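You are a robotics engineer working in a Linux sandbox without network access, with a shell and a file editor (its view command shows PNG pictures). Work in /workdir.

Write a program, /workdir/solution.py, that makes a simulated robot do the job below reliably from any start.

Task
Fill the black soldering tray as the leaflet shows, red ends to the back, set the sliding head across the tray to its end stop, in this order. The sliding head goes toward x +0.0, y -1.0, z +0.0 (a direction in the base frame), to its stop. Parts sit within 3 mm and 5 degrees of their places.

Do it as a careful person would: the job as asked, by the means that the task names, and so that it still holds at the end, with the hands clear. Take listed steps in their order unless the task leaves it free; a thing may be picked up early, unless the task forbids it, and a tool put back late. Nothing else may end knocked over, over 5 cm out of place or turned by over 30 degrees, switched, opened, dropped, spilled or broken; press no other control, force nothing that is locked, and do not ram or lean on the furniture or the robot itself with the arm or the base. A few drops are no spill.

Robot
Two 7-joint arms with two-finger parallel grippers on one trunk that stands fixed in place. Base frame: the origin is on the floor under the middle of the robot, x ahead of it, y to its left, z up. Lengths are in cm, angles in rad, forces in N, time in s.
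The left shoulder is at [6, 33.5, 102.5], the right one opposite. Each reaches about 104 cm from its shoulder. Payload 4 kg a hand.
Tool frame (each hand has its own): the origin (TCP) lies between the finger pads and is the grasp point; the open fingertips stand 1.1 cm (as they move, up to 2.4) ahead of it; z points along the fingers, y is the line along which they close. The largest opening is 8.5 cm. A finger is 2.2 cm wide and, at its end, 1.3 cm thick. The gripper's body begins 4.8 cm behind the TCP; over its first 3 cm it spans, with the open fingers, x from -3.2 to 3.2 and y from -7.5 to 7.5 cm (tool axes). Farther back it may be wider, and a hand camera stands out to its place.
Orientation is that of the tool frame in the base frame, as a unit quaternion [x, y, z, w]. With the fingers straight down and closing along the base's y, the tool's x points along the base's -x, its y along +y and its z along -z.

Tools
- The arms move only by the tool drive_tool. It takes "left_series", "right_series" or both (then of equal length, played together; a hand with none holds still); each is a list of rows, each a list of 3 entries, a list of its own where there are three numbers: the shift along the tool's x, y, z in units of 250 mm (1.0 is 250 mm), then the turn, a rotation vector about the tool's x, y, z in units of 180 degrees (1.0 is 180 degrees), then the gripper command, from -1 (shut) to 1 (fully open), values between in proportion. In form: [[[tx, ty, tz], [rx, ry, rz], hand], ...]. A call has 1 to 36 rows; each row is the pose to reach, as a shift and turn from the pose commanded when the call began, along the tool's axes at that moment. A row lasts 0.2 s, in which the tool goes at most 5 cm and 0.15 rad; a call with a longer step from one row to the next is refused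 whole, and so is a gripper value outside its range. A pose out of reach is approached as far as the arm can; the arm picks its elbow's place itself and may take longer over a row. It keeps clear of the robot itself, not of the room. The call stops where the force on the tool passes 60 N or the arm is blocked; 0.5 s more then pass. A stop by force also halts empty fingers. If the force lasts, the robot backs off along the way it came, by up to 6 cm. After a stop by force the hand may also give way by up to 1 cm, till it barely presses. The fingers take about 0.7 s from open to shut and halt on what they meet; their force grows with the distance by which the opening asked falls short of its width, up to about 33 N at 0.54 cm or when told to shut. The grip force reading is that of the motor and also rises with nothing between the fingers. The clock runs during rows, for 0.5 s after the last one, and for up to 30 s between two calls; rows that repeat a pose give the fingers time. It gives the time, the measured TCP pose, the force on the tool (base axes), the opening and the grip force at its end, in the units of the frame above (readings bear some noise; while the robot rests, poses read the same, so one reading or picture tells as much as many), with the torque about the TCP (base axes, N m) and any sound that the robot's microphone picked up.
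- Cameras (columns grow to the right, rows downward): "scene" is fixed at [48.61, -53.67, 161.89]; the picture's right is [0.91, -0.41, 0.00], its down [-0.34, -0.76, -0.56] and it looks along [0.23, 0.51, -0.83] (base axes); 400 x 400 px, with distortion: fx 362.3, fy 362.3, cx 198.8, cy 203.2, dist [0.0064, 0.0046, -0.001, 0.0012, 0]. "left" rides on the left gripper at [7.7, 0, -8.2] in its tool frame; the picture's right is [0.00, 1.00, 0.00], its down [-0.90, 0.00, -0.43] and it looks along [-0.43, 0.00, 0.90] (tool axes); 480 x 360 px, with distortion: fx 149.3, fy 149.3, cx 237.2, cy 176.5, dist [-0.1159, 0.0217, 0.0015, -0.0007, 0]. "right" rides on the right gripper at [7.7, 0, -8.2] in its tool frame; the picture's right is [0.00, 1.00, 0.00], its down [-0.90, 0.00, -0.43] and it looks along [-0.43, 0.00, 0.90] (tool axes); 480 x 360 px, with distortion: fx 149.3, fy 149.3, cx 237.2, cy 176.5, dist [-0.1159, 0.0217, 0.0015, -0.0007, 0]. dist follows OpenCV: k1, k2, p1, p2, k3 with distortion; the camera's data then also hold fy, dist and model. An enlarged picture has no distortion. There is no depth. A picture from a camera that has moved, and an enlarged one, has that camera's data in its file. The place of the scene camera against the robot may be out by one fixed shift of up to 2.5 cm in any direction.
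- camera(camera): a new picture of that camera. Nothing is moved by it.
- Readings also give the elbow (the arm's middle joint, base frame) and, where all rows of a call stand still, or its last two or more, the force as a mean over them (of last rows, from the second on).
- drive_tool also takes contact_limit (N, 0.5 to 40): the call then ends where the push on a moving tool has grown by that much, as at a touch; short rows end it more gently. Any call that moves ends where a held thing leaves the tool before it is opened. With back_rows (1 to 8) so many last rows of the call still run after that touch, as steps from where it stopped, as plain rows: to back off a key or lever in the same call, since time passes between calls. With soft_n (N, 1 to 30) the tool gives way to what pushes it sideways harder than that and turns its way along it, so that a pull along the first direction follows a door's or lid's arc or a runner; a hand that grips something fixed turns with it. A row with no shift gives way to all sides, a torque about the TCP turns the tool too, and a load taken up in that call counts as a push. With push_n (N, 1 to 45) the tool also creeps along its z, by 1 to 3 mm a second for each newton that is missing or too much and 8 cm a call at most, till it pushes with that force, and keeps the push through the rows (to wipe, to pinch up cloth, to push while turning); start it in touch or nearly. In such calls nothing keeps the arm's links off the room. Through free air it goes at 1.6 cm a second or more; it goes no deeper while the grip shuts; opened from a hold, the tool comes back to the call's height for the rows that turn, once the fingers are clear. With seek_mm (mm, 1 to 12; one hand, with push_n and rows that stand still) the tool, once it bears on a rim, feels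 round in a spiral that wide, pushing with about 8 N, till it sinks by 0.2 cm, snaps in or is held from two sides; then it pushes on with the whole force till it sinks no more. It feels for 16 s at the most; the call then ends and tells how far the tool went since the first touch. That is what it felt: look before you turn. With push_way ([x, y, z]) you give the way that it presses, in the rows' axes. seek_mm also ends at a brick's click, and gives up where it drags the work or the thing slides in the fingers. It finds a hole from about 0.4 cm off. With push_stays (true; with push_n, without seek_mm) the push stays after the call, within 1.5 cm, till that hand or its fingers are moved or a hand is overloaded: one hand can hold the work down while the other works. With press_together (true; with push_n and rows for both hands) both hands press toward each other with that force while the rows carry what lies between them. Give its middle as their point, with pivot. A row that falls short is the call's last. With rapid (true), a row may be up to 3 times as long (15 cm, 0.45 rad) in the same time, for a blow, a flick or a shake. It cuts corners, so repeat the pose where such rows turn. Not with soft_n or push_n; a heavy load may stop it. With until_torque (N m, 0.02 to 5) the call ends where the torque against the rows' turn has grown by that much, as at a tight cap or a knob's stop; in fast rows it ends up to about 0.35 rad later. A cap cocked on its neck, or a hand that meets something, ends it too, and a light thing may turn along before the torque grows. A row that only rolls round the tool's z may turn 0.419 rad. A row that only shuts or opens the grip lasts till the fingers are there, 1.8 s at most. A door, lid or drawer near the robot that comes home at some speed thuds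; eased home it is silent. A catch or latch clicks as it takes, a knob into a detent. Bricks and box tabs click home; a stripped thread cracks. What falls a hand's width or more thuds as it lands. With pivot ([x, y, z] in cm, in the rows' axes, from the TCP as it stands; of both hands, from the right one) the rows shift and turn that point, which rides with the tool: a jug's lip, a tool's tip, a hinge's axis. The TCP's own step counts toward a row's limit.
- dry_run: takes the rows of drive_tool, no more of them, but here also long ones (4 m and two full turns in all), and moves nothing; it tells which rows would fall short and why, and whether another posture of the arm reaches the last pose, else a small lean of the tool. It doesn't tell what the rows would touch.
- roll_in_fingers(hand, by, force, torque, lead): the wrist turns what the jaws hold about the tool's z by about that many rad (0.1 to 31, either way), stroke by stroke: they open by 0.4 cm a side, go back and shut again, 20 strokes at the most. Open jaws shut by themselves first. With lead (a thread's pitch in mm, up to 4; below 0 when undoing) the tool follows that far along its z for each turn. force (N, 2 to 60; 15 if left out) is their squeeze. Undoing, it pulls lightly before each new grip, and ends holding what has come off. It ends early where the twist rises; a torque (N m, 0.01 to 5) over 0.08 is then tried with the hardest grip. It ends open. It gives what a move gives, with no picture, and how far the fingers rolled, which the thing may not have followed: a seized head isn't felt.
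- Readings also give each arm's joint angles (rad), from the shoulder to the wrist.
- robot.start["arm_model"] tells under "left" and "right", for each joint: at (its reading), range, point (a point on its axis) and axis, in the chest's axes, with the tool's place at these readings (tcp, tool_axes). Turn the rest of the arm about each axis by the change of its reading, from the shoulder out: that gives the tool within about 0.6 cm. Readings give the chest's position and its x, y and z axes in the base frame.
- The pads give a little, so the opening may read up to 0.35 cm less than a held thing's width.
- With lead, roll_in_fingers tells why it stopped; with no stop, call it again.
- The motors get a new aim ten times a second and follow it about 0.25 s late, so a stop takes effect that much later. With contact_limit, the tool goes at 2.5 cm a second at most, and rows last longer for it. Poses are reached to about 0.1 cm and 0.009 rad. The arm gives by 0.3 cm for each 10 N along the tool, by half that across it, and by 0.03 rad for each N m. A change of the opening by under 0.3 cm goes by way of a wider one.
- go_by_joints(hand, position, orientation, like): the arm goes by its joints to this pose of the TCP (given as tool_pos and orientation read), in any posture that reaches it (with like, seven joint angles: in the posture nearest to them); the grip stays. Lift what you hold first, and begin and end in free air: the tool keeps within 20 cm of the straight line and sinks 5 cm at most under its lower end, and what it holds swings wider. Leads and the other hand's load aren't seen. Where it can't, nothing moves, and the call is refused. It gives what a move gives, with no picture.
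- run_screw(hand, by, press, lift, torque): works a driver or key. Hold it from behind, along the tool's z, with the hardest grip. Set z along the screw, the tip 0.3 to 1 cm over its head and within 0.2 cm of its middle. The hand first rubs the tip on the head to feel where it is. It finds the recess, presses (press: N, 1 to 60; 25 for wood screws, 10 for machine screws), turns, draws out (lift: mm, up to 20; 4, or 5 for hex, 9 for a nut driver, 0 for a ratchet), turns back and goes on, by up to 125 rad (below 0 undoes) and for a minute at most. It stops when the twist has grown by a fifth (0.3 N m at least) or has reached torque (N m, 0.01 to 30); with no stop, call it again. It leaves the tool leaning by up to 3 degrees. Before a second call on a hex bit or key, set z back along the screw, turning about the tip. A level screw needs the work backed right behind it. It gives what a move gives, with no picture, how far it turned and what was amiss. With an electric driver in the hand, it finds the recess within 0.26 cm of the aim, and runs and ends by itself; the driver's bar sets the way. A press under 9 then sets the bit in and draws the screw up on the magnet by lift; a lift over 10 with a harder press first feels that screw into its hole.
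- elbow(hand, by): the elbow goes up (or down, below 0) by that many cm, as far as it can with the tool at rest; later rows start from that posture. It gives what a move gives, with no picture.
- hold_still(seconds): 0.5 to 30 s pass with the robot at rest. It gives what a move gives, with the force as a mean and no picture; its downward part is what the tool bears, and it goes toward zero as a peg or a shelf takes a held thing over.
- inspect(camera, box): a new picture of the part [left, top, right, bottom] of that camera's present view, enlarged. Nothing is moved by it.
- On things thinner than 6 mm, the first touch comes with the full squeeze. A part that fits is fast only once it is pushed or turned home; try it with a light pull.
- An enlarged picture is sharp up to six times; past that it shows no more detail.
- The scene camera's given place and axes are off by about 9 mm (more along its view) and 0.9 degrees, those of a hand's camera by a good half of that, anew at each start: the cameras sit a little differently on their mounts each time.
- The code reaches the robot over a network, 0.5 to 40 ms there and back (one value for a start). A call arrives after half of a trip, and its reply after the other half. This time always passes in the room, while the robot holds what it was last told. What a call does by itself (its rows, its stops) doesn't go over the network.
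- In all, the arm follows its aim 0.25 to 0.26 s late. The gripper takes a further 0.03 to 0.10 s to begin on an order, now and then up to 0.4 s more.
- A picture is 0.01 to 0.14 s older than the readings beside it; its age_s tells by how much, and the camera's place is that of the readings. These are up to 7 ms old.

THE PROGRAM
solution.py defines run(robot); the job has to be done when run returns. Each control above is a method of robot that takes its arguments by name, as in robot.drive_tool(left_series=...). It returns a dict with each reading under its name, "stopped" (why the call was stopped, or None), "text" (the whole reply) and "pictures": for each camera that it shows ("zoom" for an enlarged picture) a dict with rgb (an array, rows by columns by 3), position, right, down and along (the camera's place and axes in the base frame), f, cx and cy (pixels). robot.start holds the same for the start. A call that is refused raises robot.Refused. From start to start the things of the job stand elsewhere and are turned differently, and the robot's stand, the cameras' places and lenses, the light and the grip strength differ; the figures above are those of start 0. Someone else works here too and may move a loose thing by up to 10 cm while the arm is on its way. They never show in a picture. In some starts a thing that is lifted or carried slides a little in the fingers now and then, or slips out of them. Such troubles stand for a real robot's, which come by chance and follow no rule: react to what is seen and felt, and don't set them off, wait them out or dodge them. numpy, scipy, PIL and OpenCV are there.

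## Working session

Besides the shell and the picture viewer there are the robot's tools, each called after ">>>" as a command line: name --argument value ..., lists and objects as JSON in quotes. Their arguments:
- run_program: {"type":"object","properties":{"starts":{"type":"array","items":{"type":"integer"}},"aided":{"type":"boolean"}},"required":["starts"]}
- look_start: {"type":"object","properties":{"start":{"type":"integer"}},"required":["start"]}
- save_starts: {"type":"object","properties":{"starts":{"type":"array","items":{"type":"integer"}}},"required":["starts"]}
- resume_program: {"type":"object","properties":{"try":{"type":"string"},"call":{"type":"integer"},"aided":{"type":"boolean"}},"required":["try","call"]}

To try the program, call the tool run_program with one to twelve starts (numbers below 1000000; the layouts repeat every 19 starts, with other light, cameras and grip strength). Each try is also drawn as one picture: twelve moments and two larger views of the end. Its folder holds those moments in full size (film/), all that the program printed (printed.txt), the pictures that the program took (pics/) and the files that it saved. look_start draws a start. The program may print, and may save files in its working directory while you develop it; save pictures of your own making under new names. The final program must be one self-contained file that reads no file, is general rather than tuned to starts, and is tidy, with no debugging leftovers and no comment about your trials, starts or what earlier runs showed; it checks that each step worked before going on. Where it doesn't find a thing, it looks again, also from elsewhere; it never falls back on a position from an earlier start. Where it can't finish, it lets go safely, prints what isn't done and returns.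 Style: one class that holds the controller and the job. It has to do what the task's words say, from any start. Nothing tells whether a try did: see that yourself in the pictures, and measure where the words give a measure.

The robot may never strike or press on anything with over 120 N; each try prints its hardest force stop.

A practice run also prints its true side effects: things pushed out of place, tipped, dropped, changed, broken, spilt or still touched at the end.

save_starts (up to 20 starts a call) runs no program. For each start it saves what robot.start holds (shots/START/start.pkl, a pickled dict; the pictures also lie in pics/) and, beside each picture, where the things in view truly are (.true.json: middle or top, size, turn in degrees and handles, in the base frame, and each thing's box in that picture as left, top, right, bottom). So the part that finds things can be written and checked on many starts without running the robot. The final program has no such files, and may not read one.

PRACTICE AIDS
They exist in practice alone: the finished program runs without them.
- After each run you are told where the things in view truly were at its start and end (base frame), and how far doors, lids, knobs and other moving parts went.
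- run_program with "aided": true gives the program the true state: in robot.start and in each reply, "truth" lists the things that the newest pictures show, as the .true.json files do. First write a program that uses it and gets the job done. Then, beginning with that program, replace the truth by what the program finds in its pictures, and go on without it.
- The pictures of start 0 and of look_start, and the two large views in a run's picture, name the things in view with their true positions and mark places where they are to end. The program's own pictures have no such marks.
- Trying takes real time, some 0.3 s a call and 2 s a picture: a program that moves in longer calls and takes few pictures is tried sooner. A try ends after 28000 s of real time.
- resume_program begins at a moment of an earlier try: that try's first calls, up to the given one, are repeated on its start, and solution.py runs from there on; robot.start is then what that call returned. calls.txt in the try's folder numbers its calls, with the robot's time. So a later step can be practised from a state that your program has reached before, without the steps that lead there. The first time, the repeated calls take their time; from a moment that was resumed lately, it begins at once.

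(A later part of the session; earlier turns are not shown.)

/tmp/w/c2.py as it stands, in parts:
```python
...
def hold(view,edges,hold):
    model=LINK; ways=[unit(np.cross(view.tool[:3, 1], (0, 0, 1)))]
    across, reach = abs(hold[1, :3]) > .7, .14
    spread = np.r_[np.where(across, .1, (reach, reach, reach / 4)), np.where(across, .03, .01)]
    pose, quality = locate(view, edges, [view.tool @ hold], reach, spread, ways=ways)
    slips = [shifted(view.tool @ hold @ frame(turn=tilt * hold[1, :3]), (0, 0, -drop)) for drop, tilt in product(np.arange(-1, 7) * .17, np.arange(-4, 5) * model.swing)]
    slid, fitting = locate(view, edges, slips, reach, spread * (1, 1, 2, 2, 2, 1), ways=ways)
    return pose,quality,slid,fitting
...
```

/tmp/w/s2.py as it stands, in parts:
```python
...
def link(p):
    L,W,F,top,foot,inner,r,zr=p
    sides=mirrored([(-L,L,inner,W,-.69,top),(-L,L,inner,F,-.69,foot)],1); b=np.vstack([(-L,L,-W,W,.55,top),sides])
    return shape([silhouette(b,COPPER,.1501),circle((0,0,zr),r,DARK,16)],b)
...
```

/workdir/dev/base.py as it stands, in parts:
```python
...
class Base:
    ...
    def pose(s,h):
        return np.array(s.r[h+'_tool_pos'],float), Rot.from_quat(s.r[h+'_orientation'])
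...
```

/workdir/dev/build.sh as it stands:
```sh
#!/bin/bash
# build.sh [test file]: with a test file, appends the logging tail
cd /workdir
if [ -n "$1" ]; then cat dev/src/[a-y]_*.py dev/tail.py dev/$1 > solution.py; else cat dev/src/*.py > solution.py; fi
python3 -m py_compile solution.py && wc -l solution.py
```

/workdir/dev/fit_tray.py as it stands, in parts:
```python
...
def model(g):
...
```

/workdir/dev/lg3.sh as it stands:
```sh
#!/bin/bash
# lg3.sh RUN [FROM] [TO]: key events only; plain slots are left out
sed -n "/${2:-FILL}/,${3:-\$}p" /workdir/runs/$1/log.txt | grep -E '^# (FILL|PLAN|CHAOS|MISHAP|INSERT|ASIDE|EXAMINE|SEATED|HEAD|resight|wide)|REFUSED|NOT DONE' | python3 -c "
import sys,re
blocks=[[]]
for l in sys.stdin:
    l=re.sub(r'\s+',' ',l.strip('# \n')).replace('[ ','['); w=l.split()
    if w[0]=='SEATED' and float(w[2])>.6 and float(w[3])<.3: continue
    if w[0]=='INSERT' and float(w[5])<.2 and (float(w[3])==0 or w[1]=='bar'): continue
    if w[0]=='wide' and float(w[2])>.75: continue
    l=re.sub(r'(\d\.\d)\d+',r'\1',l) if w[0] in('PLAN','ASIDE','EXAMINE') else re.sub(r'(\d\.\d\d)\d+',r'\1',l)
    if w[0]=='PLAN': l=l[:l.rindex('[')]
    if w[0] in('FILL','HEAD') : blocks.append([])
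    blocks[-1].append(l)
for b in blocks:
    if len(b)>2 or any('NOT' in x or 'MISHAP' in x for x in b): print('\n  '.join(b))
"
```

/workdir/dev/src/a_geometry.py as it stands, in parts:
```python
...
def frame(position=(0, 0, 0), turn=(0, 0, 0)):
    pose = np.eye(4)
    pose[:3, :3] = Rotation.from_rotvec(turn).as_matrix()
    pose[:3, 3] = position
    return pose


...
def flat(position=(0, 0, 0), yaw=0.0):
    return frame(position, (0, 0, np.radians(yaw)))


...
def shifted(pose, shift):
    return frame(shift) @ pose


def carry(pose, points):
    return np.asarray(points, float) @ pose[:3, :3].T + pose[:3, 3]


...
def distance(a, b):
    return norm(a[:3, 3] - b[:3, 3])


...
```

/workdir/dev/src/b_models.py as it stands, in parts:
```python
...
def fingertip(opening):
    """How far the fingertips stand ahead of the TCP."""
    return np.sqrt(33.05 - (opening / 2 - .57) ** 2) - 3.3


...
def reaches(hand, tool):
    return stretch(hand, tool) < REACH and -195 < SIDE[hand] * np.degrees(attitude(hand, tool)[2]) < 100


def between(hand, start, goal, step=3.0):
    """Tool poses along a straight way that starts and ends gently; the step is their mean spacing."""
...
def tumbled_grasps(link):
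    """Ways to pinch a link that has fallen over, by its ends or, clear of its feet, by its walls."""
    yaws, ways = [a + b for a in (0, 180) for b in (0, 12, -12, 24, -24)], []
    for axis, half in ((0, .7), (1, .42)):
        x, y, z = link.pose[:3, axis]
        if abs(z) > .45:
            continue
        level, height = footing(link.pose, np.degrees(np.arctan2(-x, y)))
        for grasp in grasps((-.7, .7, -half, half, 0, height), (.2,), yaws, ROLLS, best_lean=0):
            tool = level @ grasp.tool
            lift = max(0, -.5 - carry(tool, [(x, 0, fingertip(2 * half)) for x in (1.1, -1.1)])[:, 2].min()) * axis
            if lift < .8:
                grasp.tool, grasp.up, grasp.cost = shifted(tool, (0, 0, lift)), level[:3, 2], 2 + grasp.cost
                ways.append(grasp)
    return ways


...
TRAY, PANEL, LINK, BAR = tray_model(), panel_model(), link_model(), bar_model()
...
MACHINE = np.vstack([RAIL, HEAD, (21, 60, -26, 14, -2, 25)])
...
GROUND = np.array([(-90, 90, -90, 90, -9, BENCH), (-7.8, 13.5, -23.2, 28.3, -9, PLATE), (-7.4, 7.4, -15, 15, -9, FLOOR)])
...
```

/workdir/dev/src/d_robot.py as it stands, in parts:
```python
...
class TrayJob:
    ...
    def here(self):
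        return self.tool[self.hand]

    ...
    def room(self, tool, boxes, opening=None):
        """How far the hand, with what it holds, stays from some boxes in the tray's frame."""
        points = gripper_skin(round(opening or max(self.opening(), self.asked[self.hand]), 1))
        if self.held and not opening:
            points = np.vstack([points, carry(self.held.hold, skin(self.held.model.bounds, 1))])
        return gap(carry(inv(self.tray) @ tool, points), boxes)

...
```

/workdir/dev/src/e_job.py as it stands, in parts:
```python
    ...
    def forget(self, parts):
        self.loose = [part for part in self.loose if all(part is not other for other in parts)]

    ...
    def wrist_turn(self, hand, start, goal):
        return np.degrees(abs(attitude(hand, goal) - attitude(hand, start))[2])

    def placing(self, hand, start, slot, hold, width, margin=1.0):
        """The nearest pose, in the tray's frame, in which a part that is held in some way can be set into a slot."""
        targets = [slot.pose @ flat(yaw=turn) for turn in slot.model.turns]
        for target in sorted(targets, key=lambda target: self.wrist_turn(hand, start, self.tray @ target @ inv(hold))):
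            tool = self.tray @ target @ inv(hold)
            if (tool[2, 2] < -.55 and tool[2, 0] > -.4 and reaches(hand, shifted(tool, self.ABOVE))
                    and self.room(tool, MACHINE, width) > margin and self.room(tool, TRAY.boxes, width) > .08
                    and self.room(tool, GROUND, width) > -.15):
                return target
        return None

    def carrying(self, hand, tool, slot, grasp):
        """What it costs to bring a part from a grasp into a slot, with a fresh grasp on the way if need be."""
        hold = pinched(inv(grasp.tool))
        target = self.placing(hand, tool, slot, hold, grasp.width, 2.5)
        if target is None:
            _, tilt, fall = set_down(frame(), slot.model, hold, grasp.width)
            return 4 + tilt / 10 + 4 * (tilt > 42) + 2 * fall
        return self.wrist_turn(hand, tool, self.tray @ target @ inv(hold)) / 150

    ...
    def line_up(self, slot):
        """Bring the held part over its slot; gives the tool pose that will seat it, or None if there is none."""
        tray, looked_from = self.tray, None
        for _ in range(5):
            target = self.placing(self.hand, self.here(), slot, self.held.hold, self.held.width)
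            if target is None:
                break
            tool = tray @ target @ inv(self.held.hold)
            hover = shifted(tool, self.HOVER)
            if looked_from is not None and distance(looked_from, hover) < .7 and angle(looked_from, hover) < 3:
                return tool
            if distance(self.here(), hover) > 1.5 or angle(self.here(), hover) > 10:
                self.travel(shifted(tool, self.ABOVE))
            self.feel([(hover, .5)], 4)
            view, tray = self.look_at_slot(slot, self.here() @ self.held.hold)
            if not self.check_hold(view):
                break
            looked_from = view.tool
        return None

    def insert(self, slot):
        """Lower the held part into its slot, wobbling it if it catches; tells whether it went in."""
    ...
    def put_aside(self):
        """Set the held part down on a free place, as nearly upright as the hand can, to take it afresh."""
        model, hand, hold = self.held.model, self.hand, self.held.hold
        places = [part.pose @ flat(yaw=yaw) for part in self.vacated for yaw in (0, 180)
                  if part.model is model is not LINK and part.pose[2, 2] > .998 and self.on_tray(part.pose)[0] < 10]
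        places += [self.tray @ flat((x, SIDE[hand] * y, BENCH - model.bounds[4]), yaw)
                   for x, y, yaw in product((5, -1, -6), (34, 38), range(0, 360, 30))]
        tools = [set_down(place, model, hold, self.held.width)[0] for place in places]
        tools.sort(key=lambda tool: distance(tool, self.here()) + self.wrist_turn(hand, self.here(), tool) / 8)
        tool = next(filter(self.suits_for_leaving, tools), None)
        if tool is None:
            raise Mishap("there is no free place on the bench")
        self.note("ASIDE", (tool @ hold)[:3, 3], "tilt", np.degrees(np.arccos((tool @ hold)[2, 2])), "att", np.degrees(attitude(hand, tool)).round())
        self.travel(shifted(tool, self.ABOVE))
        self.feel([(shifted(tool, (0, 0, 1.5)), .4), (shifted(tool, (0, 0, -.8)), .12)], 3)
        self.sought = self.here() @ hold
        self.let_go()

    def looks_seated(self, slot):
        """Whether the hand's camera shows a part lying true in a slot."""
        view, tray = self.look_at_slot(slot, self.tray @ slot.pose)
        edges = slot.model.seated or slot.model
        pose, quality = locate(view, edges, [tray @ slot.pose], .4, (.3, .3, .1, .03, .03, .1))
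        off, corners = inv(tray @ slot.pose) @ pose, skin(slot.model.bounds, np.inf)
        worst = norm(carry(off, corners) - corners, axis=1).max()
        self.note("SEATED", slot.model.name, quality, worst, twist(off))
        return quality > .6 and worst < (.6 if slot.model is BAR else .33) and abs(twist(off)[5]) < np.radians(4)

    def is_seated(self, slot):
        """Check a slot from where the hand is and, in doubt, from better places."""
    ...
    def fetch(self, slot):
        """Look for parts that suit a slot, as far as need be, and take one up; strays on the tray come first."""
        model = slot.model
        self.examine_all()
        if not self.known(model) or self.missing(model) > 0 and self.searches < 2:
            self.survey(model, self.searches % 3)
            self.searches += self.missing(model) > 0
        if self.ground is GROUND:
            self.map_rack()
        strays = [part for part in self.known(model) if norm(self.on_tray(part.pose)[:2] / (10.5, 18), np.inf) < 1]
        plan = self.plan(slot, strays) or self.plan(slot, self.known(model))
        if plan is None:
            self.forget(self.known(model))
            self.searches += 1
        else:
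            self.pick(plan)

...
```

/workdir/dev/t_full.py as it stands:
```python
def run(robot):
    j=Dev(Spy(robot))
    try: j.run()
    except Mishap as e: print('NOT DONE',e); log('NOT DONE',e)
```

```bash
cd /workdir; cat > /tmp/w/e7.py <<'EOF'
import sys; sys.path.insert(0,'/tmp/w'); from ed import *
between('e_job.py','    def placing(self','    def carrying(','''    def placing(self, hand, start, slot, hold, width, margin=1.0, swings=(0,)):
        """The nearest pose, in the tray's frame, in which a part that is held in some way can be set into a slot."""
        targets = [slot.pose @ flat(yaw=turn) for turn in slot.model.turns]
        targets.sort(key=lambda target: self.wrist_turn(hand, start, self.tray @ target @ inv(hold)))
        for target in [target @ frame(turn=swing * hold[1, :3]) for target, swing in product(targets, swings)]:
            tool = self.tray @ target @ inv(hold)
            if (tool[2, 2] < -.55 and tool[2, 0] > -.4 and reaches(hand, shifted(tool, self.ABOVE))
                    and self.room(tool, MACHINE, width) > margin and self.room(tool, TRAY.boxes, width) > .08
                    and self.room(tool, GROUND, width) > -.15):
                return target
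        return None

''')
sub('e_job.py','''        tray, looked_from = self.tray, None
''','''        tray, looked_from = self.tray, None
        swings = (0, .05, -.05, .1, -.1) if slot.model is LINK else (0,)
''')
sub('e_job.py','self.held.hold, self.held.width)\n            if target is None','self.held.hold, self.held.width, swings=swings)\n            if target is None')
sub('e_job.py','''        self.sought = self.here() @ hold
''','''        self.sought = self.here() @ hold
        self.failed.append(self.here())
''')
sub('b_models.py','''            lift = max(0, -.5 - carry(tool, [(x, 0, fingertip(2 * half)) for x in (1.1, -1.1)])[:, 2].min()) * axis
            if lift < .8:
''','''            pad = carry(tool, [(x, 0, fingertip(2 * half) - back) for x, back in product((1.1, -1.1), (0, 1.5))])
            lift = max(0, -.5 - pad[:, 2].min()) * axis
            if lift < .8 and (axis == 0 or abs(link.pose[2, 2]) < .6 or link.pose[2, 2] > 0 and lift < .2):
''')
sub('e_job.py','''        plan = self.plan(slot, strays) or''','''        inside = [part for part in strays if distance(part.pose, self.tray @ slot.pose) < .6]
        if inside and self.is_seated(slot):
            slot.filled = True
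            self.forget(inside)
            return
        plan = self.plan(slot, strays) or''')
sub('e_job.py','return quality > .6 and worst <','return quality > .55 and worst <')
EOF
python3 /tmp/w/e7.py; sed -n '/^def tumbled_grasps/,/^def ways_to_take/p' dev/src/b_models.py
```

```text
def tumbled_grasps(link):
    """Ways to pinch a link that has fallen over, by its ends or, clear of its feet, by its walls."""
    yaws, ways = [a + b for a in (0, 180) for b in (0, 12, -12, 24, -24)], []
    for axis, half in ((0, .7), (1, .42)):
        x, y, z = link.pose[:3, axis]
        if abs(z) > .45:
            continue
        level, height = footing(link.pose, np.degrees(np.arctan2(-x, y)))
        for grasp in grasps((-.7, .7, -half, half, 0, height), (.2,), yaws, ROLLS, best_lean=0):
            tool = level @ grasp.tool
            pad = carry(tool, [(x, 0, fingertip(2 * half) - back) for x, back in product((1.1, -1.1), (0, 1.5))])
            lift = max(0, -.5 - pad[:, 2].min()) * axis
            if lift < .8 and (axis == 0 or abs(link.pose[2, 2]) < .6 or link.pose[2, 2] > 0 and lift < .2):
                grasp.tool, grasp.up, grasp.cost = shifted(tool, (0, 0, lift)), level[:3, 2], 2 + grasp.cost
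                ways.append(grasp)
    return ways


def ways_to_take(part):
```

```bash
cd /workdir; cat > /tmp/w/e8.py <<'EOF'
import sys; sys.path.insert(0,'/tmp/w'); from ed import *
sub('b_models.py','''        if abs(z) > .45:
''','''        if abs(z) > .45 or axis == 1 and link.pose[2, 2] < -.6:
''')
sub('b_models.py','if lift < .8 and (axis == 0 or abs(link.pose[2, 2]) < .6 or link.pose[2, 2] > 0 and lift < .2):','if lift < .8:')
EOF
python3 /tmp/w/e8.py; printf 'def run(robot):\n    Dev(Spy(robot)).run()\n' > dev/t_full.py; printf '\n\ndef run(robot):\n    TrayJob(robot).run()\n' > dev/src/z_run.py; dev/build.sh t_full.py
```

```text
1412 solution.py
```

>>> run_program --starts '[38,40,45,49,50,53,54,55]' --aided true

```text
start 38: the program ran to its end; ended at 711 s after 325 calls; force stops 0; side effects: none; picture: runs/032_start38/film.png
truly, at the start (base frame, cm): red-ended solar panel middle [55.1, 23.0, 75.5], turned -177.0 degrees; red-ended solar panel middle [55.4, 16.3, 75.5], turned -175.0 degrees; red-ended solar panel middle [55.7, 9.6, 75.5], turned 4.0 degrees; red-ended solar panel middle [56.1, 2.9, 75.5], turned -178.0 degrees; red-ended solar panel middle [56.4, -3.7, 75.5], turned 2.0 degrees; red-ended solar panel middle [56.7, -10.4, 75.5], turned -177.0 degrees; red-ended solar panel middle [57.1, -17.1, 75.5], turned -179.0 degrees; red-ended solar panel middle [57.4, -23.8, 75.5], turned 3.0 degrees; copper link middle [65.4, 32.3, 74.7], turned -24.0 degrees; copper link middle [69.4, 30.1, 74.7], turned 9.0 degrees; copper link middle [75.8, 29.5, 74.7], turned -14.0 degrees; hold-down bar middle [70.2, -30.8, 74.6], turned -3.0 degrees; hold-down bar middle [68.3, -36.9, 74.6], turned 7.0 degrees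; sliding head middle [76.1, 21.0, 85.6], slid to 0.0 (shut 0.0, open 41.0); long panel board middle [56.2, -0.4, 74.7], turned -87.0 degrees
truly, at the end (base frame, cm): red-ended solar panel middle [67.3, -5.1, 76.1], turned 180.0 degrees; red-ended solar panel middle [73.7, 1.1, 76.1], turned 180.0 degrees; red-ended solar panel middle [67.4, 1.0, 76.1], turned 180.0 degrees; red-ended solar panel middle [73.7, 7.3, 76.1], turned -180.0 degrees; red-ended solar panel middle [67.4, -11.2, 76.1], turned 180.0 degrees; red-ended solar panel middle [73.7, -5.2, 76.1], turned -180.0 degrees; red-ended solar panel middle [73.6, -11.3, 76.1], turned -180.0 degrees; red-ended solar panel middle [67.4, 7.3, 76.1], turned 180.0 degrees; copper link middle [70.5, 1.0, 77.0], turned -90.0 degrees; copper link middle [70.5, -5.2, 77.0], turned -90.0 degrees; copper link middle [70.5, 7.3, 77.0], turned -90.0 degrees; copper link middle [70.6, -11.3, 77.0], turned 90.0 degrees; hold-down bar middle [73.7, -2.1, 76.9], turned -90.0 degrees; hold-down bar middle [67.4, -1.9, 76.9], turned 90.0 degrees; sliding head middle [76.1, -20.0, 85.6], slid to 41.0 (shut 0.0, open 41.0); red test lead middle [59.5, 47.8, 74.3]
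truly, parts that move: sliding head slides from 0 (shut) to 410 (open) mm: 0 at the start, 0 to 410 on the way, 410 at the end
Done: the tray is filled and the head stands at its stop.

start 40: the program ran to its end; ended at 677 s after 300 calls; force stops 0; side effects: none; picture: runs/032_start40/film.png
truly, at the start (base frame, cm): red-ended solar panel middle [57.7, 30.0, 75.5], turned 177.0 degrees; red-ended solar panel middle [57.3, 23.3, 75.5], turned 179.0 degrees; red-ended solar panel middle [56.9, 16.6, 75.5], turned -2.0 degrees; red-ended solar panel middle [56.6, 9.9, 75.5], turned 176.0 degrees; red-ended solar panel middle [56.2, 3.2, 75.5], turned -4.0 degrees; red-ended solar panel middle [55.8, -3.5, 75.5], turned 177.0 degrees; red-ended solar panel middle [55.4, -10.2, 75.5], turned 175.0 degrees; red-ended solar panel middle [55.0, -16.8, 75.5], turned -3.0 degrees; copper link middle [66.0, 29.7, 74.7], turned 7.0 degrees; copper link middle [73.4, 36.1, 74.7], turned 27.0 degrees; copper link middle [89.3, 23.2, 74.7], turned -11.0 degrees; copper link middle [93.0, 19.5, 74.7], turned -8.0 degrees; hold-down bar middle [71.8, -29.1, 74.6], turned 5.0 degrees; hold-down bar middle [64.3, -37.8, 74.6], turned -4.0 degrees; sliding head middle [76.1, 21.0, 85.6], slid to 0.0 (shut 0.0, open 41.0); long panel board middle [56.4, 6.6, 74.7], turned -93.0 degrees
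truly, at the end (base frame, cm): red-ended solar panel middle [67.4, 1.1, 76.1], turned 180.0 degrees; red-ended solar panel middle [67.4, -5.1, 76.1], turned -180.0 degrees; red-ended solar panel middle [67.4, 7.2, 76.1], turned -180.0 degrees; red-ended solar panel middle [73.7, 7.3, 76.1], turned -180.0 degrees; red-ended solar panel middle [67.3, -11.2, 76.1], turned -180.0 degrees; red-ended solar panel middle [73.7, 1.1, 76.1], turned -180.0 degrees; red-ended solar panel middle [73.6, -5.1, 76.1], turned -180.0 degrees; red-ended solar panel middle [73.7, -11.3, 76.1], turned 180.0 degrees; copper link middle [70.5, 7.3, 77.0], turned 91.0 degrees; copper link middle [70.6, 1.1, 77.0], turned -90.0 degrees; copper link middle [70.6, -5.1, 77.0], turned -90.0 degrees; copper link middle [70.5, -11.3, 77.0], turned -91.0 degrees; hold-down bar middle [73.7, -2.1, 76.9], turned 90.0 degrees; hold-down bar middle [67.4, -2.1, 76.9], turned -90.0 degrees; sliding head middle [76.1, -20.0, 85.6], slid to 41.0 (shut 0.0, open 41.0); red test lead middle [59.5, 47.8, 74.3]
truly, parts that move: sliding head slides from 0 (shut) to 410 (open) mm: 0 at the start, 0 to 410 on the way, 410 at the end
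Done: the tray is filled and the head stands at its stop.

start 45: the program ran to its end; ended at 845 s after 355 calls; force stops 0; side effects: none; picture: runs/032_start45/film.png
truly, at the start (base frame, cm): red-ended solar panel middle [57.4, 29.0, 75.5], turned 180.0 degrees; red-ended solar panel middle [57.4, 22.3, 75.5], turned -178.0 degrees; red-ended solar panel middle [57.3, 15.6, 75.5], turned 1.0 degrees; red-ended solar panel middle [57.2, 8.9, 75.5], turned 179.0 degrees; red-ended solar panel middle [57.2, 2.2, 75.5], turned -1.0 degrees; red-ended solar panel middle [57.1, -4.5, 75.5], turned 180.0 degrees; red-ended solar panel middle [57.1, -11.2, 75.5], turned 178.0 degrees; red-ended solar panel middle [57.0, -17.9, 75.5], turned 0.0 degrees; copper link middle [71.9, 35.7, 74.7], turned -13.0 degrees; copper link middle [64.5, 28.8, 74.7], turned 2.0 degrees; copper link middle [87.3, 24.5, 74.7], turned -13.0 degrees; copper link middle [77.1, 34.0, 74.7], turned -5.0 degrees; hold-down bar middle [67.4, -30.8, 74.6], turned 0.0 degrees; hold-down bar middle [74.8, -38.1, 74.6], turned -2.0 degrees; sliding head middle [76.1, 21.0, 85.6], slid to 0.0 (shut 0.0, open 41.0); long panel board middle [57.2, 5.6, 74.7], turned -90.0 degrees
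truly, at the end (base frame, cm): red-ended solar panel middle [67.4, 1.1, 76.1], turned -180.0 degrees; red-ended solar panel middle [67.4, -5.1, 76.1], turned 180.0 degrees; red-ended solar panel middle [67.3, 7.3, 76.1], turned 180.0 degrees; red-ended solar panel middle [73.7, 7.2, 76.1], turned 180.0 degrees; red-ended solar panel middle [67.4, -11.3, 76.1], turned 180.0 degrees; red-ended solar panel middle [73.7, 1.1, 76.1], turned 180.0 degrees; red-ended solar panel middle [73.6, -5.1, 76.1], turned -180.0 degrees; red-ended solar panel middle [73.6, -11.2, 76.1], turned 180.0 degrees; copper link middle [70.5, 1.0, 77.0], turned -90.0 degrees; copper link middle [70.5, 7.4, 77.0], turned 90.0 degrees; copper link middle [70.5, -11.3, 77.0], turned -91.0 degrees; copper link middle [70.5, -5.2, 77.0], turned -90.0 degrees; hold-down bar middle [73.6, -2.0, 76.9], turned -90.0 degrees; hold-down bar middle [67.4, -1.9, 76.9], turned -90.0 degrees; sliding head middle [76.1, -20.0, 85.6], slid to 41.0 (shut 0.0, open 41.0); red test lead middle [59.5, 47.8, 74.3]
truly, parts that move: sliding head slides from 0 (shut) to 410 (open) mm: 0 at the start, 0 to 410 on the way, 410 at the end
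Done: the tray is filled and the head stands at its stop.

start 49: the program ran to its end; ended at 686 s after 295 calls; force stops 0; side effects: none; picture: runs/032_start49/film.png
truly, at the start (base frame, cm): red-ended solar panel middle [56.6, 31.5, 75.5], turned -180.0 degrees; red-ended solar panel middle [56.6, 24.8, 75.5], turned -178.0 degrees; red-ended solar panel middle [56.7, 18.1, 75.5], turned 1.0 degrees; red-ended solar panel middle [56.7, 11.4, 75.5], turned 179.0 degrees; red-ended solar panel middle [56.8, 4.7, 75.5], turned -1.0 degrees; red-ended solar panel middle [56.8, -2.0, 75.5], turned -180.0 degrees; red-ended solar panel middle [56.9, -8.7, 75.5], turned 178.0 degrees; red-ended solar panel middle [57.0, -15.4, 75.5], turned 0.0 degrees; copper link middle [70.2, 36.0, 74.7], turned -21.0 degrees; copper link middle [69.9, 30.4, 74.7], turned -2.0 degrees; copper link middle [77.4, 31.8, 74.7], turned 13.0 degrees; copper link middle [93.8, 24.6, 74.7], turned 18.0 degrees; hold-down bar middle [69.8, -29.3, 74.6], turned -9.0 degrees; hold-down bar middle [68.9, -36.3, 74.6], turned -5.0 degrees; sliding head middle [76.1, 21.0, 85.6], slid to 0.0 (shut 0.0, open 41.0); long panel board middle [56.8, 8.0, 74.7], turned -90.0 degrees
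truly, at the end (base frame, cm): red-ended solar panel middle [67.4, 1.1, 76.1], turned 180.0 degrees; red-ended solar panel middle [67.4, -5.1, 76.1], turned 180.0 degrees; red-ended solar panel middle [67.4, 7.3, 76.1], turned -180.0 degrees; red-ended solar panel middle [73.7, 7.2, 76.1], turned 180.0 degrees; red-ended solar panel middle [67.3, -11.2, 76.1], turned -180.0 degrees; red-ended solar panel middle [73.6, 1.0, 76.1], turned -180.0 degrees; red-ended solar panel middle [73.7, -5.1, 76.1], turned -180.0 degrees; red-ended solar panel middle [73.6, -11.2, 76.1], turned 180.0 degrees; copper link middle [70.5, 1.1, 77.0], turned -91.0 degrees; copper link middle [70.5, 7.4, 77.0], turned -90.0 degrees; copper link middle [70.6, -5.2, 77.0], turned -90.0 degrees; copper link middle [70.5, -11.2, 77.0], turned -91.0 degrees; hold-down bar middle [73.7, -2.0, 76.9], turned -90.0 degrees; hold-down bar middle [67.3, -2.0, 76.9], turned -90.0 degrees; sliding head middle [76.1, -20.0, 85.6], slid to 41.0 (shut 0.0, open 41.0); red test lead middle [59.5, 47.8, 74.3]
truly, parts that move: sliding head slides from 0 (shut) to 410 (open) mm: 0 at the start, 0 to 410 on the way, 410 at the end
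Done: the tray is filled and the head stands at its stop.

start 50: the program ran to its end; ended at 711 s after 327 calls; force stops 0; side effects: none; picture: runs/032_start50/film.png
truly, at the start (base frame, cm): red-ended solar panel middle [53.7, 26.2, 75.5], turned -177.0 degrees; red-ended solar panel middle [54.0, 19.5, 75.5], turned -175.0 degrees; red-ended solar panel middle [54.3, 12.8, 75.5], turned 4.0 degrees; red-ended solar panel middle [54.6, 6.1, 75.5], turned -178.0 degrees; red-ended solar panel middle [54.9, -0.6, 75.5], turned 2.0 degrees; red-ended solar panel middle [55.2, -7.3, 75.5], turned -177.0 degrees; red-ended solar panel middle [55.5, -14.0, 75.5], turned -179.0 degrees; red-ended solar panel middle [55.8, -20.6, 75.5], turned 3.0 degrees; copper link middle [63.0, 34.5, 74.7], turned -13.0 degrees; copper link middle [70.2, 33.9, 74.7], turned -29.0 degrees; copper link middle [85.2, 32.1, 74.7], turned 27.0 degrees; copper link middle [89.2, 24.4, 74.7], turned 36.0 degrees; hold-down bar middle [65.2, -28.0, 74.6], turned 2.0 degrees; hold-down bar middle [72.9, -38.7, 74.6], turned 18.0 degrees; sliding head middle [76.1, 21.0, 85.6], slid to 0.0 (shut 0.0, open 41.0); long panel board middle [54.8, 2.8, 74.7], turned -87.0 degrees
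truly, at the end (base frame, cm): red-ended solar panel middle [67.4, 1.1, 76.1], turned 180.0 degrees; red-ended solar panel middle [73.7, 1.0, 76.1], turned 180.0 degrees; red-ended solar panel middle [67.4, 7.3, 76.1], turned -180.0 degrees; red-ended solar panel middle [73.6, 7.2, 76.1], turned 180.0 degrees; red-ended solar panel middle [67.4, -5.1, 76.1], turned 180.0 degrees; red-ended solar panel middle [73.7, -5.1, 76.1], turned -180.0 degrees; red-ended solar panel middle [73.7, -11.3, 76.1], turned -180.0 degrees; red-ended solar panel middle [67.3, -11.3, 76.1], turned 180.0 degrees; copper link middle [70.6, 1.1, 77.0], turned -90.0 degrees; copper link middle [70.5, 7.3, 77.0], turned -90.0 degrees; copper link middle [70.6, -5.1, 77.0], turned -90.0 degrees; copper link middle [70.5, -11.4, 77.0], turned -90.0 degrees; hold-down bar middle [73.7, -2.0, 76.9], turned 90.0 degrees; hold-down bar middle [67.4, -2.0, 76.9], turned 90.0 degrees; sliding head middle [76.1, -20.0, 85.6], slid to 41.0 (shut 0.0, open 41.0); red test lead middle [59.5, 47.8, 74.3]
truly, parts that move: sliding head slides from 0 (shut) to 410 (open) mm: 0 at the start, 0 to 410 on the way, 410 at the end
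solution.py:1198: RuntimeWarning: invalid value encountered in arccos
  self.note("ASIDE", (tool @ hold)[:3, 3], "tilt", np.degrees(np.arccos((tool @ hold)[2, 2])), "att", np.degrees(attitude(hand, tool)).round())
Done: the tray is filled and the head stands at its stop.

start 53: the program ran to its end; ended at 770 s after 339 calls; force stops 0; side effects: none; picture: runs/032_start53/film.png
truly, at the start (base frame, cm): red-ended solar panel middle [53.5, 28.2, 75.5], turned -179.0 degrees; red-ended solar panel middle [53.6, 21.5, 75.5], turned -177.0 degrees; red-ended solar panel middle [53.7, 14.8, 75.5], turned 2.0 degrees; red-ended solar panel middle [53.8, 8.1, 75.5], turned 180.0 degrees; red-ended solar panel middle [53.8, 1.4, 75.5], turned 0.0 degrees; red-ended solar panel middle [53.9, -5.3, 75.5], turned -179.0 degrees; red-ended solar panel middle [54.0, -12.0, 75.5], turned 179.0 degrees; red-ended solar panel middle [54.1, -18.7, 75.5], turned 1.0 degrees; copper link middle [65.4, 29.5, 74.7], turned 23.0 degrees; copper link middle [60.7, 32.1, 74.7], turned 20.0 degrees; copper link middle [76.9, 36.5, 74.7], turned 12.0 degrees; copper link middle [92.9, 22.7, 74.7], turned -21.0 degrees; hold-down bar middle [72.5, -29.7, 74.6], turned 8.0 degrees; hold-down bar middle [77.1, -39.9, 74.6], turned 11.0 degrees; sliding head middle [76.1, 21.0, 85.6], slid to 0.0 (shut 0.0, open 41.0); red test lead middle [59.5, 47.8, 74.3]
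truly, at the end (base frame, cm): red-ended solar panel middle [67.3, 1.0, 76.1], turned -180.0 degrees; red-ended solar panel middle [67.3, -5.1, 76.1], turned 180.0 degrees; red-ended solar panel middle [67.3, 7.2, 76.1], turned -180.0 degrees; red-ended solar panel middle [73.7, 7.2, 76.1], turned -180.0 degrees; red-ended solar panel middle [67.3, -11.3, 76.1], turned 180.0 degrees; red-ended solar panel middle [73.7, 1.1, 76.1], turned 180.0 degrees; red-ended solar panel middle [73.7, -5.1, 76.1], turned 180.0 degrees; red-ended solar panel middle [73.7, -11.3, 76.1], turned -180.0 degrees; copper link middle [70.5, 7.2, 77.0], turned 91.0 degrees; copper link middle [70.5, 1.0, 77.0], turned 90.0 degrees; copper link middle [70.6, -5.1, 77.0], turned -90.0 degrees; copper link middle [70.5, -11.4, 77.0], turned -90.0 degrees; hold-down bar middle [73.7, -2.1, 76.9], turned 90.0 degrees; hold-down bar middle [67.4, -2.0, 76.9], turned 90.0 degrees; sliding head middle [76.1, -20.0, 85.6], slid to 41.0 (shut 0.0, open 41.0); red test lead middle [59.5, 47.8, 74.3]
truly, parts that move: sliding head slides from 0 (shut) to 410 (open) mm: 0 at the start, 0 to 410 on the way, 410 at the end
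Done: the tray is filled and the head stands at its stop.

start 54: the program ran to its end; ended at 707 s after 317 calls; force stops 0; side effects: none; picture: runs/032_start54/film.png
truly, at the start (base frame, cm): red-ended solar panel middle [53.6, 23.9, 75.5], turned -180.0 degrees; red-ended solar panel middle [53.7, 17.2, 75.5], turned -178.0 degrees; red-ended solar panel middle [53.7, 10.5, 75.5], turned 1.0 degrees; red-ended solar panel middle [53.7, 3.8, 75.5], turned 179.0 degrees; red-ended solar panel middle [53.7, -2.9, 75.5], turned -1.0 degrees; red-ended solar panel middle [53.8, -9.6, 75.5], turned -180.0 degrees; red-ended solar panel middle [53.8, -16.3, 75.5], turned 178.0 degrees; red-ended solar panel middle [53.8, -23.0, 75.5], turned 0.0 degrees; copper link middle [61.3, 32.8, 74.7], turned -33.0 degrees; copper link middle [69.5, 35.7, 74.7], turned 19.0 degrees; hold-down bar middle [68.4, -31.6, 74.6], turned 1.0 degrees; hold-down bar middle [69.2, -39.9, 74.6], turned -9.0 degrees; sliding head middle [76.1, 21.0, 85.6], slid to 0.0 (shut 0.0, open 41.0); long panel board middle [53.7, 0.4, 74.7], turned -90.0 degrees; red test lead middle [59.5, 47.8, 74.3]
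truly, at the end (base frame, cm): red-ended solar panel middle [73.7, 1.1, 76.1], turned -180.0 degrees; red-ended solar panel middle [67.3, -11.3, 76.1], turned -180.0 degrees; red-ended solar panel middle [67.3, 1.1, 76.1], turned -180.0 degrees; red-ended solar panel middle [73.6, 7.2, 76.1], turned -180.0 degrees; red-ended solar panel middle [67.3, -5.1, 76.1], turned 180.0 degrees; red-ended solar panel middle [73.6, -5.1, 76.1], turned 180.0 degrees; red-ended solar panel middle [73.7, -11.3, 76.1], turned -180.0 degrees; red-ended solar panel middle [67.4, 7.3, 76.1], turned 179.0 degrees; copper link middle [70.5, 7.3, 77.0], turned -90.0 degrees; copper link middle [70.6, 1.1, 77.0], turned -89.0 degrees; copper link middle [70.5, -11.3, 77.0], turned -90.0 degrees; copper link middle [70.5, -5.1, 77.0], turned -90.0 degrees; hold-down bar middle [73.6, -2.1, 76.9], turned 90.0 degrees; hold-down bar middle [67.4, -1.9, 76.9], turned -90.0 degrees; sliding head middle [76.1, -20.0, 85.6], slid to 41.0 (shut 0.0, open 41.0); red test lead middle [59.5, 47.8, 74.3]
truly, parts that move: sliding head slides from 0 (shut) to 410 (open) mm: 0 at the start, 0 to 410 on the way, 410 at the end
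Done: the tray is filled and the head stands at its stop.

start 55: the program ran to its end; ended at 1139 s after 405 calls; force stops 0; side effects: none; picture: runs/032_start55/film.png
truly, at the start (base frame, cm): red-ended solar panel middle [56.6, 25.3, 75.5], turned 180.0 degrees; red-ended solar panel middle [56.6, 18.6, 75.5], turned -178.0 degrees; red-ended solar panel middle [56.5, 11.9, 75.5], turned 1.0 degrees; red-ended solar panel middle [56.5, 5.2, 75.5], turned 179.0 degrees; red-ended solar panel middle [56.4, -1.5, 75.5], turned -1.0 degrees; red-ended solar panel middle [56.4, -8.2, 75.5], turned 180.0 degrees; red-ended solar panel middle [56.3, -14.9, 75.5], turned 178.0 degrees; red-ended solar panel middle [56.3, -21.6, 75.5], turned 0.0 degrees; copper link middle [73.4, 37.7, 74.7], turned -5.0 degrees; copper link middle [70.7, 32.8, 74.7], turned 20.0 degrees; copper link middle [67.3, 29.3, 74.7], turned 1.0 degrees; copper link middle [88.1, 25.1, 74.7], turned 2.0 degrees; hold-down bar middle [68.8, -28.8, 74.6], turned -3.0 degrees; hold-down bar middle [78.5, -39.4, 74.6], turned 20.0 degrees; sliding head middle [76.1, 21.0, 85.6], slid to 0.0 (shut 0.0, open 41.0); long panel board middle [56.4, 1.9, 74.7], turned -90.0 degrees
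truly, at the end (base frame, cm): red-ended solar panel middle [67.4, 1.1, 76.1], turned -180.0 degrees; red-ended solar panel middle [73.7, 1.0, 76.1], turned 180.0 degrees; red-ended solar panel middle [67.4, 7.2, 76.1], turned 180.0 degrees; red-ended solar panel middle [73.6, 7.3, 76.1], turned 180.0 degrees; red-ended solar panel middle [67.4, -5.1, 76.1], turned 180.0 degrees; red-ended solar panel middle [73.7, -5.1, 76.1], turned 180.0 degrees; red-ended solar panel middle [73.7, -11.3, 76.1], turned 180.0 degrees; red-ended solar panel middle [67.4, -11.3, 76.1], turned 180.0 degrees; copper link middle [70.6, -11.3, 77.0], turned 90.0 degrees; copper link middle [70.5, 1.1, 77.0], turned -89.0 degrees; copper link middle [70.5, 7.3, 77.0], turned 90.0 degrees; copper link middle [70.5, -5.1, 77.0], turned -90.0 degrees; hold-down bar middle [73.6, -2.0, 76.9], turned -90.0 degrees; hold-down bar middle [67.3, -1.9, 76.9], turned 90.0 degrees; sliding head middle [76.1, -20.0, 85.6], slid to 41.0 (shut 0.0, open 41.0); red test lead middle [59.5, 47.8, 74.3]
truly, parts that move: sliding head slides from 0 (shut) to 410 (open) mm: 0 at the start, 0 to 410 on the way, 410 at the end
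Done: the tray is filled and the head stands at its stop.
```

```bash
cd /workdir; for s in 38 40 45 49 50 53 54 55; do echo "== $s"; dev/lg3.sh 032_start$s | cut -c1-100; done
```

```text
== 38
FILL 11 link call 216 t 457.4
  PLAN left link [89.1 19.4 74.7] cost 16.7 room 0.3 att [-21. -25. -40.] None 8.5 
  PLAN left link [91.1 21.8 74.6 ] cost 10.3 room 0.7 att [-24. -25. -43.] 1.4 2.7 
  ASIDE [75.5 32.0 74.6] tilt 0.0 att [-18. -30. -30.]
  PLAN left link [75.5 31.9 74.7] cost 6.5 room 0.9 att [-25. 4. -98.] 0.8 2.5 
FILL 13 bar call 282 t 610.8
  PLAN right bar [68.1 -37.2 74.5] cost 3.5 room 0.9 att [1. -10. 7.] 1.3 2.6 
  MISHAP a part slipped out of the fingers
  PLAN right bar [66.8 -35.4 74.4] cost 3.4 room 0.9 att [2. -10. 11.] 1.3 2.6 
== 40
FILL 11 link call 214 t 484.1
  PLAN left link [93.1 19.5 74.7] cost 12.3 room 0.9 att [-19. -33. -30.] None 8.5 
  PLAN left link [94.4 21.8 74.6] cost 6.6 room 0.9 att [-17. -31. -29.] 0.8 2.5 
== 45
FILL 5 panel call 116 t 239.4
  PLAN left panel [57.3 22.2 75.5] cost 3.0 room 0.9 att [0. -10. 1.] 3.6 4.8 
  INSERT panel wobble 0.0 left 0.51
  INSERT panel wobble 0.1 left 0.01
FILL 11 link call 221 t 472.5
  PLAN left link [87.3 24.5 74.7] cost 14.0 room 0.8 att [-28. -20. -8.] 0.8 2.0 
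  MISHAP a link could not be gripped
  PLAN left link [86.7 23.4 74.7] cost 24.3 room 0.0 att [-28. -19. -9.] 0.8 2.0 
  MISHAP a part slipped out of the fingers
  EXAMINE 0.7 3 [69.1 33.7 74.7] tilt 88.4
  PLAN left link [69.1 33.7 74.7] cost 13.7 room 0.9 att [-0. 0. -54.] 0.8 2.0 
  resight 0.86 [-0.13 0.09 -0.03 0.00 -1.13 0.01 ]
  EXAMINE 0.8 3 [69.1 33.7 74.7] tilt 88.0
  PLAN left link [69.1 33.7 74.7] cost 13.6 room 0.9 att [-0. 0. -54.] 0.8 2.0 
  ASIDE [69.4 31.9 74.9] tilt 38.0 att [-43. -25. -60.]
  PLAN left link [69.2 32.6 74.7] cost 4.4 room 0.9 att [-26. -15. -60.] 0.8 2.0 
FILL 12 bar call 288 t 684.1
  PLAN right bar [67.2 -30.8 74.5 ] cost 3.7 room 0.9 att [0. 15. 180.] 1.3 2.6 
  MISHAP a part slipped out of the fingers
  PLAN right bar [68.1 -29.3 74.5] cost 3.6 room 0.9 att [2. 15. 172.] 1.3 2.6 
FILL 13 bar call 320 t 760.0
  PLAN right bar [74.0 -38.0 74.4] cost 3.6 room 0.9 att [-0. -10. -1.] 1.3 2.6 
  PLAN right bar [74.9 -38.0 74.5] cost 3.6 room 0.9 att [-0. -10. -2.] 1.3 2.6 
== 49
FILL 9 link call 185 t 379.1
  PLAN left link [70.2 36.0 74.6] cost 3.3 room 0.9 att [-11. -28. -21.] 0.8 2.0 
  SEATED link 0.54 0.18 [0.02 -0.04 0.05 -0.05 -0.01 -0.08]
FILL 11 link call 214 t 459.8
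  PLAN left link [93.9 24.5 74.7] cost 7.7 room 0.9 att [-6. -29. -12.] 0.8 2.6 
  MISHAP a link could not be gripped
  PLAN left link [93.9 24.5 74.6] cost 9.5 room 0.9 att [-10. -30. 0.] 0.8 2.2 
  SEATED link 0.59 0.17 [0.08 0.04 0.05 0.02 0.00 -0.04]
== 50
FILL 4 panel call 96 t 189.0
  PLAN right panel [55.7 -20.8 75.6] cost 2.8 room 0.9 att [0. -10. 3.] 3.6 4.8 
  PLAN right panel [55.9 -20.2 75.3] cost 2.8 room 0.9 att [0. -10. 3.] 3.6 4.8 
FILL 11 link call 215 t 454.1
  PLAN left link [89.0 24.3 74.6] cost 11.6 room 0.9 att [-0. -22. -0.] None 8.5 
  MISHAP a link could not be gripped
  PLAN left link [89.3 24.3 74.5] cost 11.8 room 0.9 att [-9. -24. -20.] None 8.5 
  PLAN left link [90.1 26.8 74.5] cost 8.5 room 0.9 att [-33. -23. -55.] 1.4 2.6 
  PLAN left link [90.5 27.4 74.6] cost 8.6 room 0.9 att [-37. -26. -54.] 1.4 2.6 
  ASIDE [75.4 32.0 74.5] tilt nan att [-39. -22. -60.]
  PLAN left link [75.2 32.0 74.6] cost 5.1 room 0.9 att [17. -30. 30.] 0.8 2.0 
  MISHAP a link could not be gripped
  PLAN left link [75.2 32.0 74.6] cost 6.2 room 0.9 att [8. -24. 20.] 0.8 2.3 
FILL 12 bar call 275 t 587.9
  PLAN right bar [65.3 -27.9 74.4] cost 3.6 room 0.9 att [0. -15. 1.] 1.3 2.6 
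  SEATED bar 0.96 0.33 [-0.10 -0.04 0.11 -0.00 -0.01 0.00]
FILL 13 bar call 294 t 628.4
  PLAN right bar [72.9 -38.7 74.5] cost 3.5 room 0.9 att [-4. -14. 19.] 1.3 2.6 
  SEATED bar 0.98 0.36 [-0.06 -0.00 0.11 -0.00 -0.01 -0.00]
== 53
FILL 0 panel call 29 t 75.8
  PLAN left panel [53.6 8.1 75.9] cost 1.9 room 0.9 att [14. -11. -2.] 3.6 4.8 
  PLAN left panel [53.7 8.1 75.5] cost 1.9 room 0.9 att [0. -11. -0.] 3.6 4.8 
FILL 8 link call 174 t 336.6
  EXAMINE 0.9 3 [60.6 32.2 74.7] tilt 0.7
  PLAN left link [65.2 29.4 74.5] cost 3.5 room 0.9 att [-6. 14. -157.] 0.8 2.0 
FILL 9 link call 202 t 416.3
  PLAN left link [60.6 32.2 74.7] cost 3.3 room 0.9 att [-10. 29. -160.] 0.8 2.0 
  wide hold 0.69 [0.12 0.04 -0.2 -0.00 -0.16 0.00]
  SEATED link 0.42 0.11 [-0.05 -0.04 0.02 -0.00 -0.00 -0.02]
FILL 10 link call 217 t 458.0
  PLAN left link [76.7 36.4 74.6] cost 4.2 room 0.9 att [6. -29. 12.] 0.8 2.0 
  resight 0.75 [-0.11 -0.01 0.18 -0.00 -0.00 0.00]
FILL 11 link call 231 t 498.0
  PLAN left link [93.0 22.8 74.6] cost 5.6 room 0.9 att [-18. -30. -31.] 0.8 2.3 
  MISHAP a link could not be gripped
  PLAN left link [93.0 22.6 74.6] cost 6.9 room 0.9 att [-30. -34. -41.] 0.8 2.5 
  wide hold 0.33 [-0.25 -0.03 0.15 0.00 -0.20 0.00]
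  ASIDE [69.4 31.9 74.5] tilt 0.0 att [-45. -0. -90.]
  PLAN left link [69.3 32.1 74.6] cost 4.2 room 0.9 att [-30. -1. -89.] 0.8 2.0 
  wide hold 0.70 [0.1 0.02 -0.18 -0.00 -0.14 0. ]
  SEATED link 0.57 0.12 [-0.06 0.00 0.04 0.05 -0.00 -0.00]
  SEATED link 0.56 0.25 [-0.07 0.07 0.03 0.05 0.00 0.08]
  SEATED link 0.58 0.10 [0.02 -0.04 0.03 0.00 0.01 -0.03]
FILL 12 bar call 273 t 592.8
  PLAN right bar [72.2 -29.6 74.4 ] cost 3.6 room 0.9 att [2. -15. 7.] 1.3 2.6 
  MISHAP a part slipped out of the fingers
  PLAN right bar [70.6 -30.0 74.4] cost 3.6 room 0.9 att [2. -15. 8.] 1.3 2.6 
== 54
FILL 1 panel call 54 t 110.7
  PLAN left panel [53.5 17.2 75.5] cost 2.1 room 0.9 att [0. -9. 2.] 3.6 4.8 
  ASIDE [53.6 3.8 76.0] tilt 0.9 att [1. -5. -1.]
  PLAN left panel [53.5 23.9 75.5] cost 2.3 room 0.9 att [-0. -10. 0.] 3.6 4.8 
FILL 11 link call 233 t 491.4
  PLAN left link [86.5 24.9 74.7] cost 20.1 room 0.2 att [-17. -15. 3.] 0.8 1.9 
  ASIDE [75.5 31.9 74.7] tilt 0.0 att [0. -15. 0.]
  PLAN left link [75.3 31.9 74.7] cost 4.8 room 0.9 att [-0. -30. -0.] 0.8 2.0 
== 55
FILL 4 panel call 96 t 187.4
  PLAN right panel [56.3 -21.5 75.5 ] cost 2.9 room 0.9 att [1. 10. 180.] 3.6 4.8 
  INSERT panel wobble 0.0 left 0.26
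FILL 8 link call 164 t 336.3
  EXAMINE 0 0 [83.3 22.4 75.2] tilt 0.0
  PLAN left link [67.3 29.4 74.6 ] cost 3.7 room 0.9 att [-0. 15. -178.] 0.8 2.0 
FILL 9 link call 187 t 387.1
  PLAN left link [70.7 32.9 74.7] cost 3.5 room 0.9 att [10. -28. 19.] 0.8 2.0 
  MISHAP a link could not be gripped
  PLAN left link [73.3 37.7 74.7] cost 3.5 room 0.9 att [-2. -30. -5.] 0.8 2.0 
  MISHAP a part slipped out of the fingers
  EXAMINE 0.9 3 [50.1 12.2 74.6] tilt 178.7
  PLAN left link [79.4 29.9 74.6] cost 5.3 room 0.9 att [2. -30. 4.] 0.8 2.5 
FILL 11 link call 246 t 566.0
  PLAN left link [50.1 12.2 74.6] cost 26.0 room 0.9 att [-15. 3. 78.] 1.4 2.6 
  ASIDE [64.5 32. 75.1] tilt 114.7 att [43. -25. 60.]
  EXAMINE 0.9 3 [64.4 31.9 74.7] tilt 114.1
  PLAN left link [64.4 31.9 74.7] cost 15.7 room 0.9 att [-22. 13. 60.] 1.4 2.6 
  resight 0.85 [0.06 -0.42 -0.02 1.26 0. 0.01]
  EXAMINE 0.9 3 [64.4 31.9 74.8] tilt 114.5
  PLAN left link [64.4 31.9 74.8] cost 15.8 room 0.9 att [-22. 13. 60.] 1.4 2.6 
  resight 0.95 [0.08 -0.47 -0.02 1.30 0.00 0.02]
  EXAMINE 0.9 3 [64.4 31.9 74.7] tilt 114.3
  PLAN left link [64.4 31.9 74.7] cost 15.8 room 0.9 att [-22. 13. 60.] 1.4 2.6 
  resight 0.87 [-0.02 -0.41 -0.04 1.26 -0.00 0.01 ]
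  EXAMINE 0.9 3 [64.4 31.9 74.7 ] tilt 114.6
  PLAN left link [64.4 31.9 74.7 ] cost 15.8 room 0.9 att [-22. 13. 60.] 1.4 2.6 
  resight 0.85 [-0.01 -0.50 -0.04 1.26 -0.00 0.01]
  EXAMINE 0.9 3 [64.4 31.9 74.7] tilt 114.4
  PLAN left link [64.4 31.9 74.7] cost 15.8 room 0.9 att [-22. 13. 60.] 1.4 2.6 
  resight 0.91 [0.03 -0.48 -0.03 1.29 0.00 0.02]
  EXAMINE 0.9 3 [64.4 31.9 74.7] tilt 114.1
  PLAN left link [64.4 31.9 74.7] cost 15.7 room 0.9 att [-22. 12. 60.] 1.4 2.6 
  resight 0.89 [-0.04 -0.40 -0.10 1.26 -0.01 0.01]
  EXAMINE 0.9 3 [64.4 31.9 74.7 ] tilt 114.3
  PLAN left link [64.4 31.9 74.7 ] cost 15.8 room 0.9 att [-22. 12. 60.] 1.4 2.6 
  ASIDE [64.5 36. 75.2] tilt 39.3 att [43. -25. 60.]
  PLAN left link [64.1 35.3 74.6] cost 4.7 room 0.9 att [-15. -26. -30.] 0.8 2.0 
```

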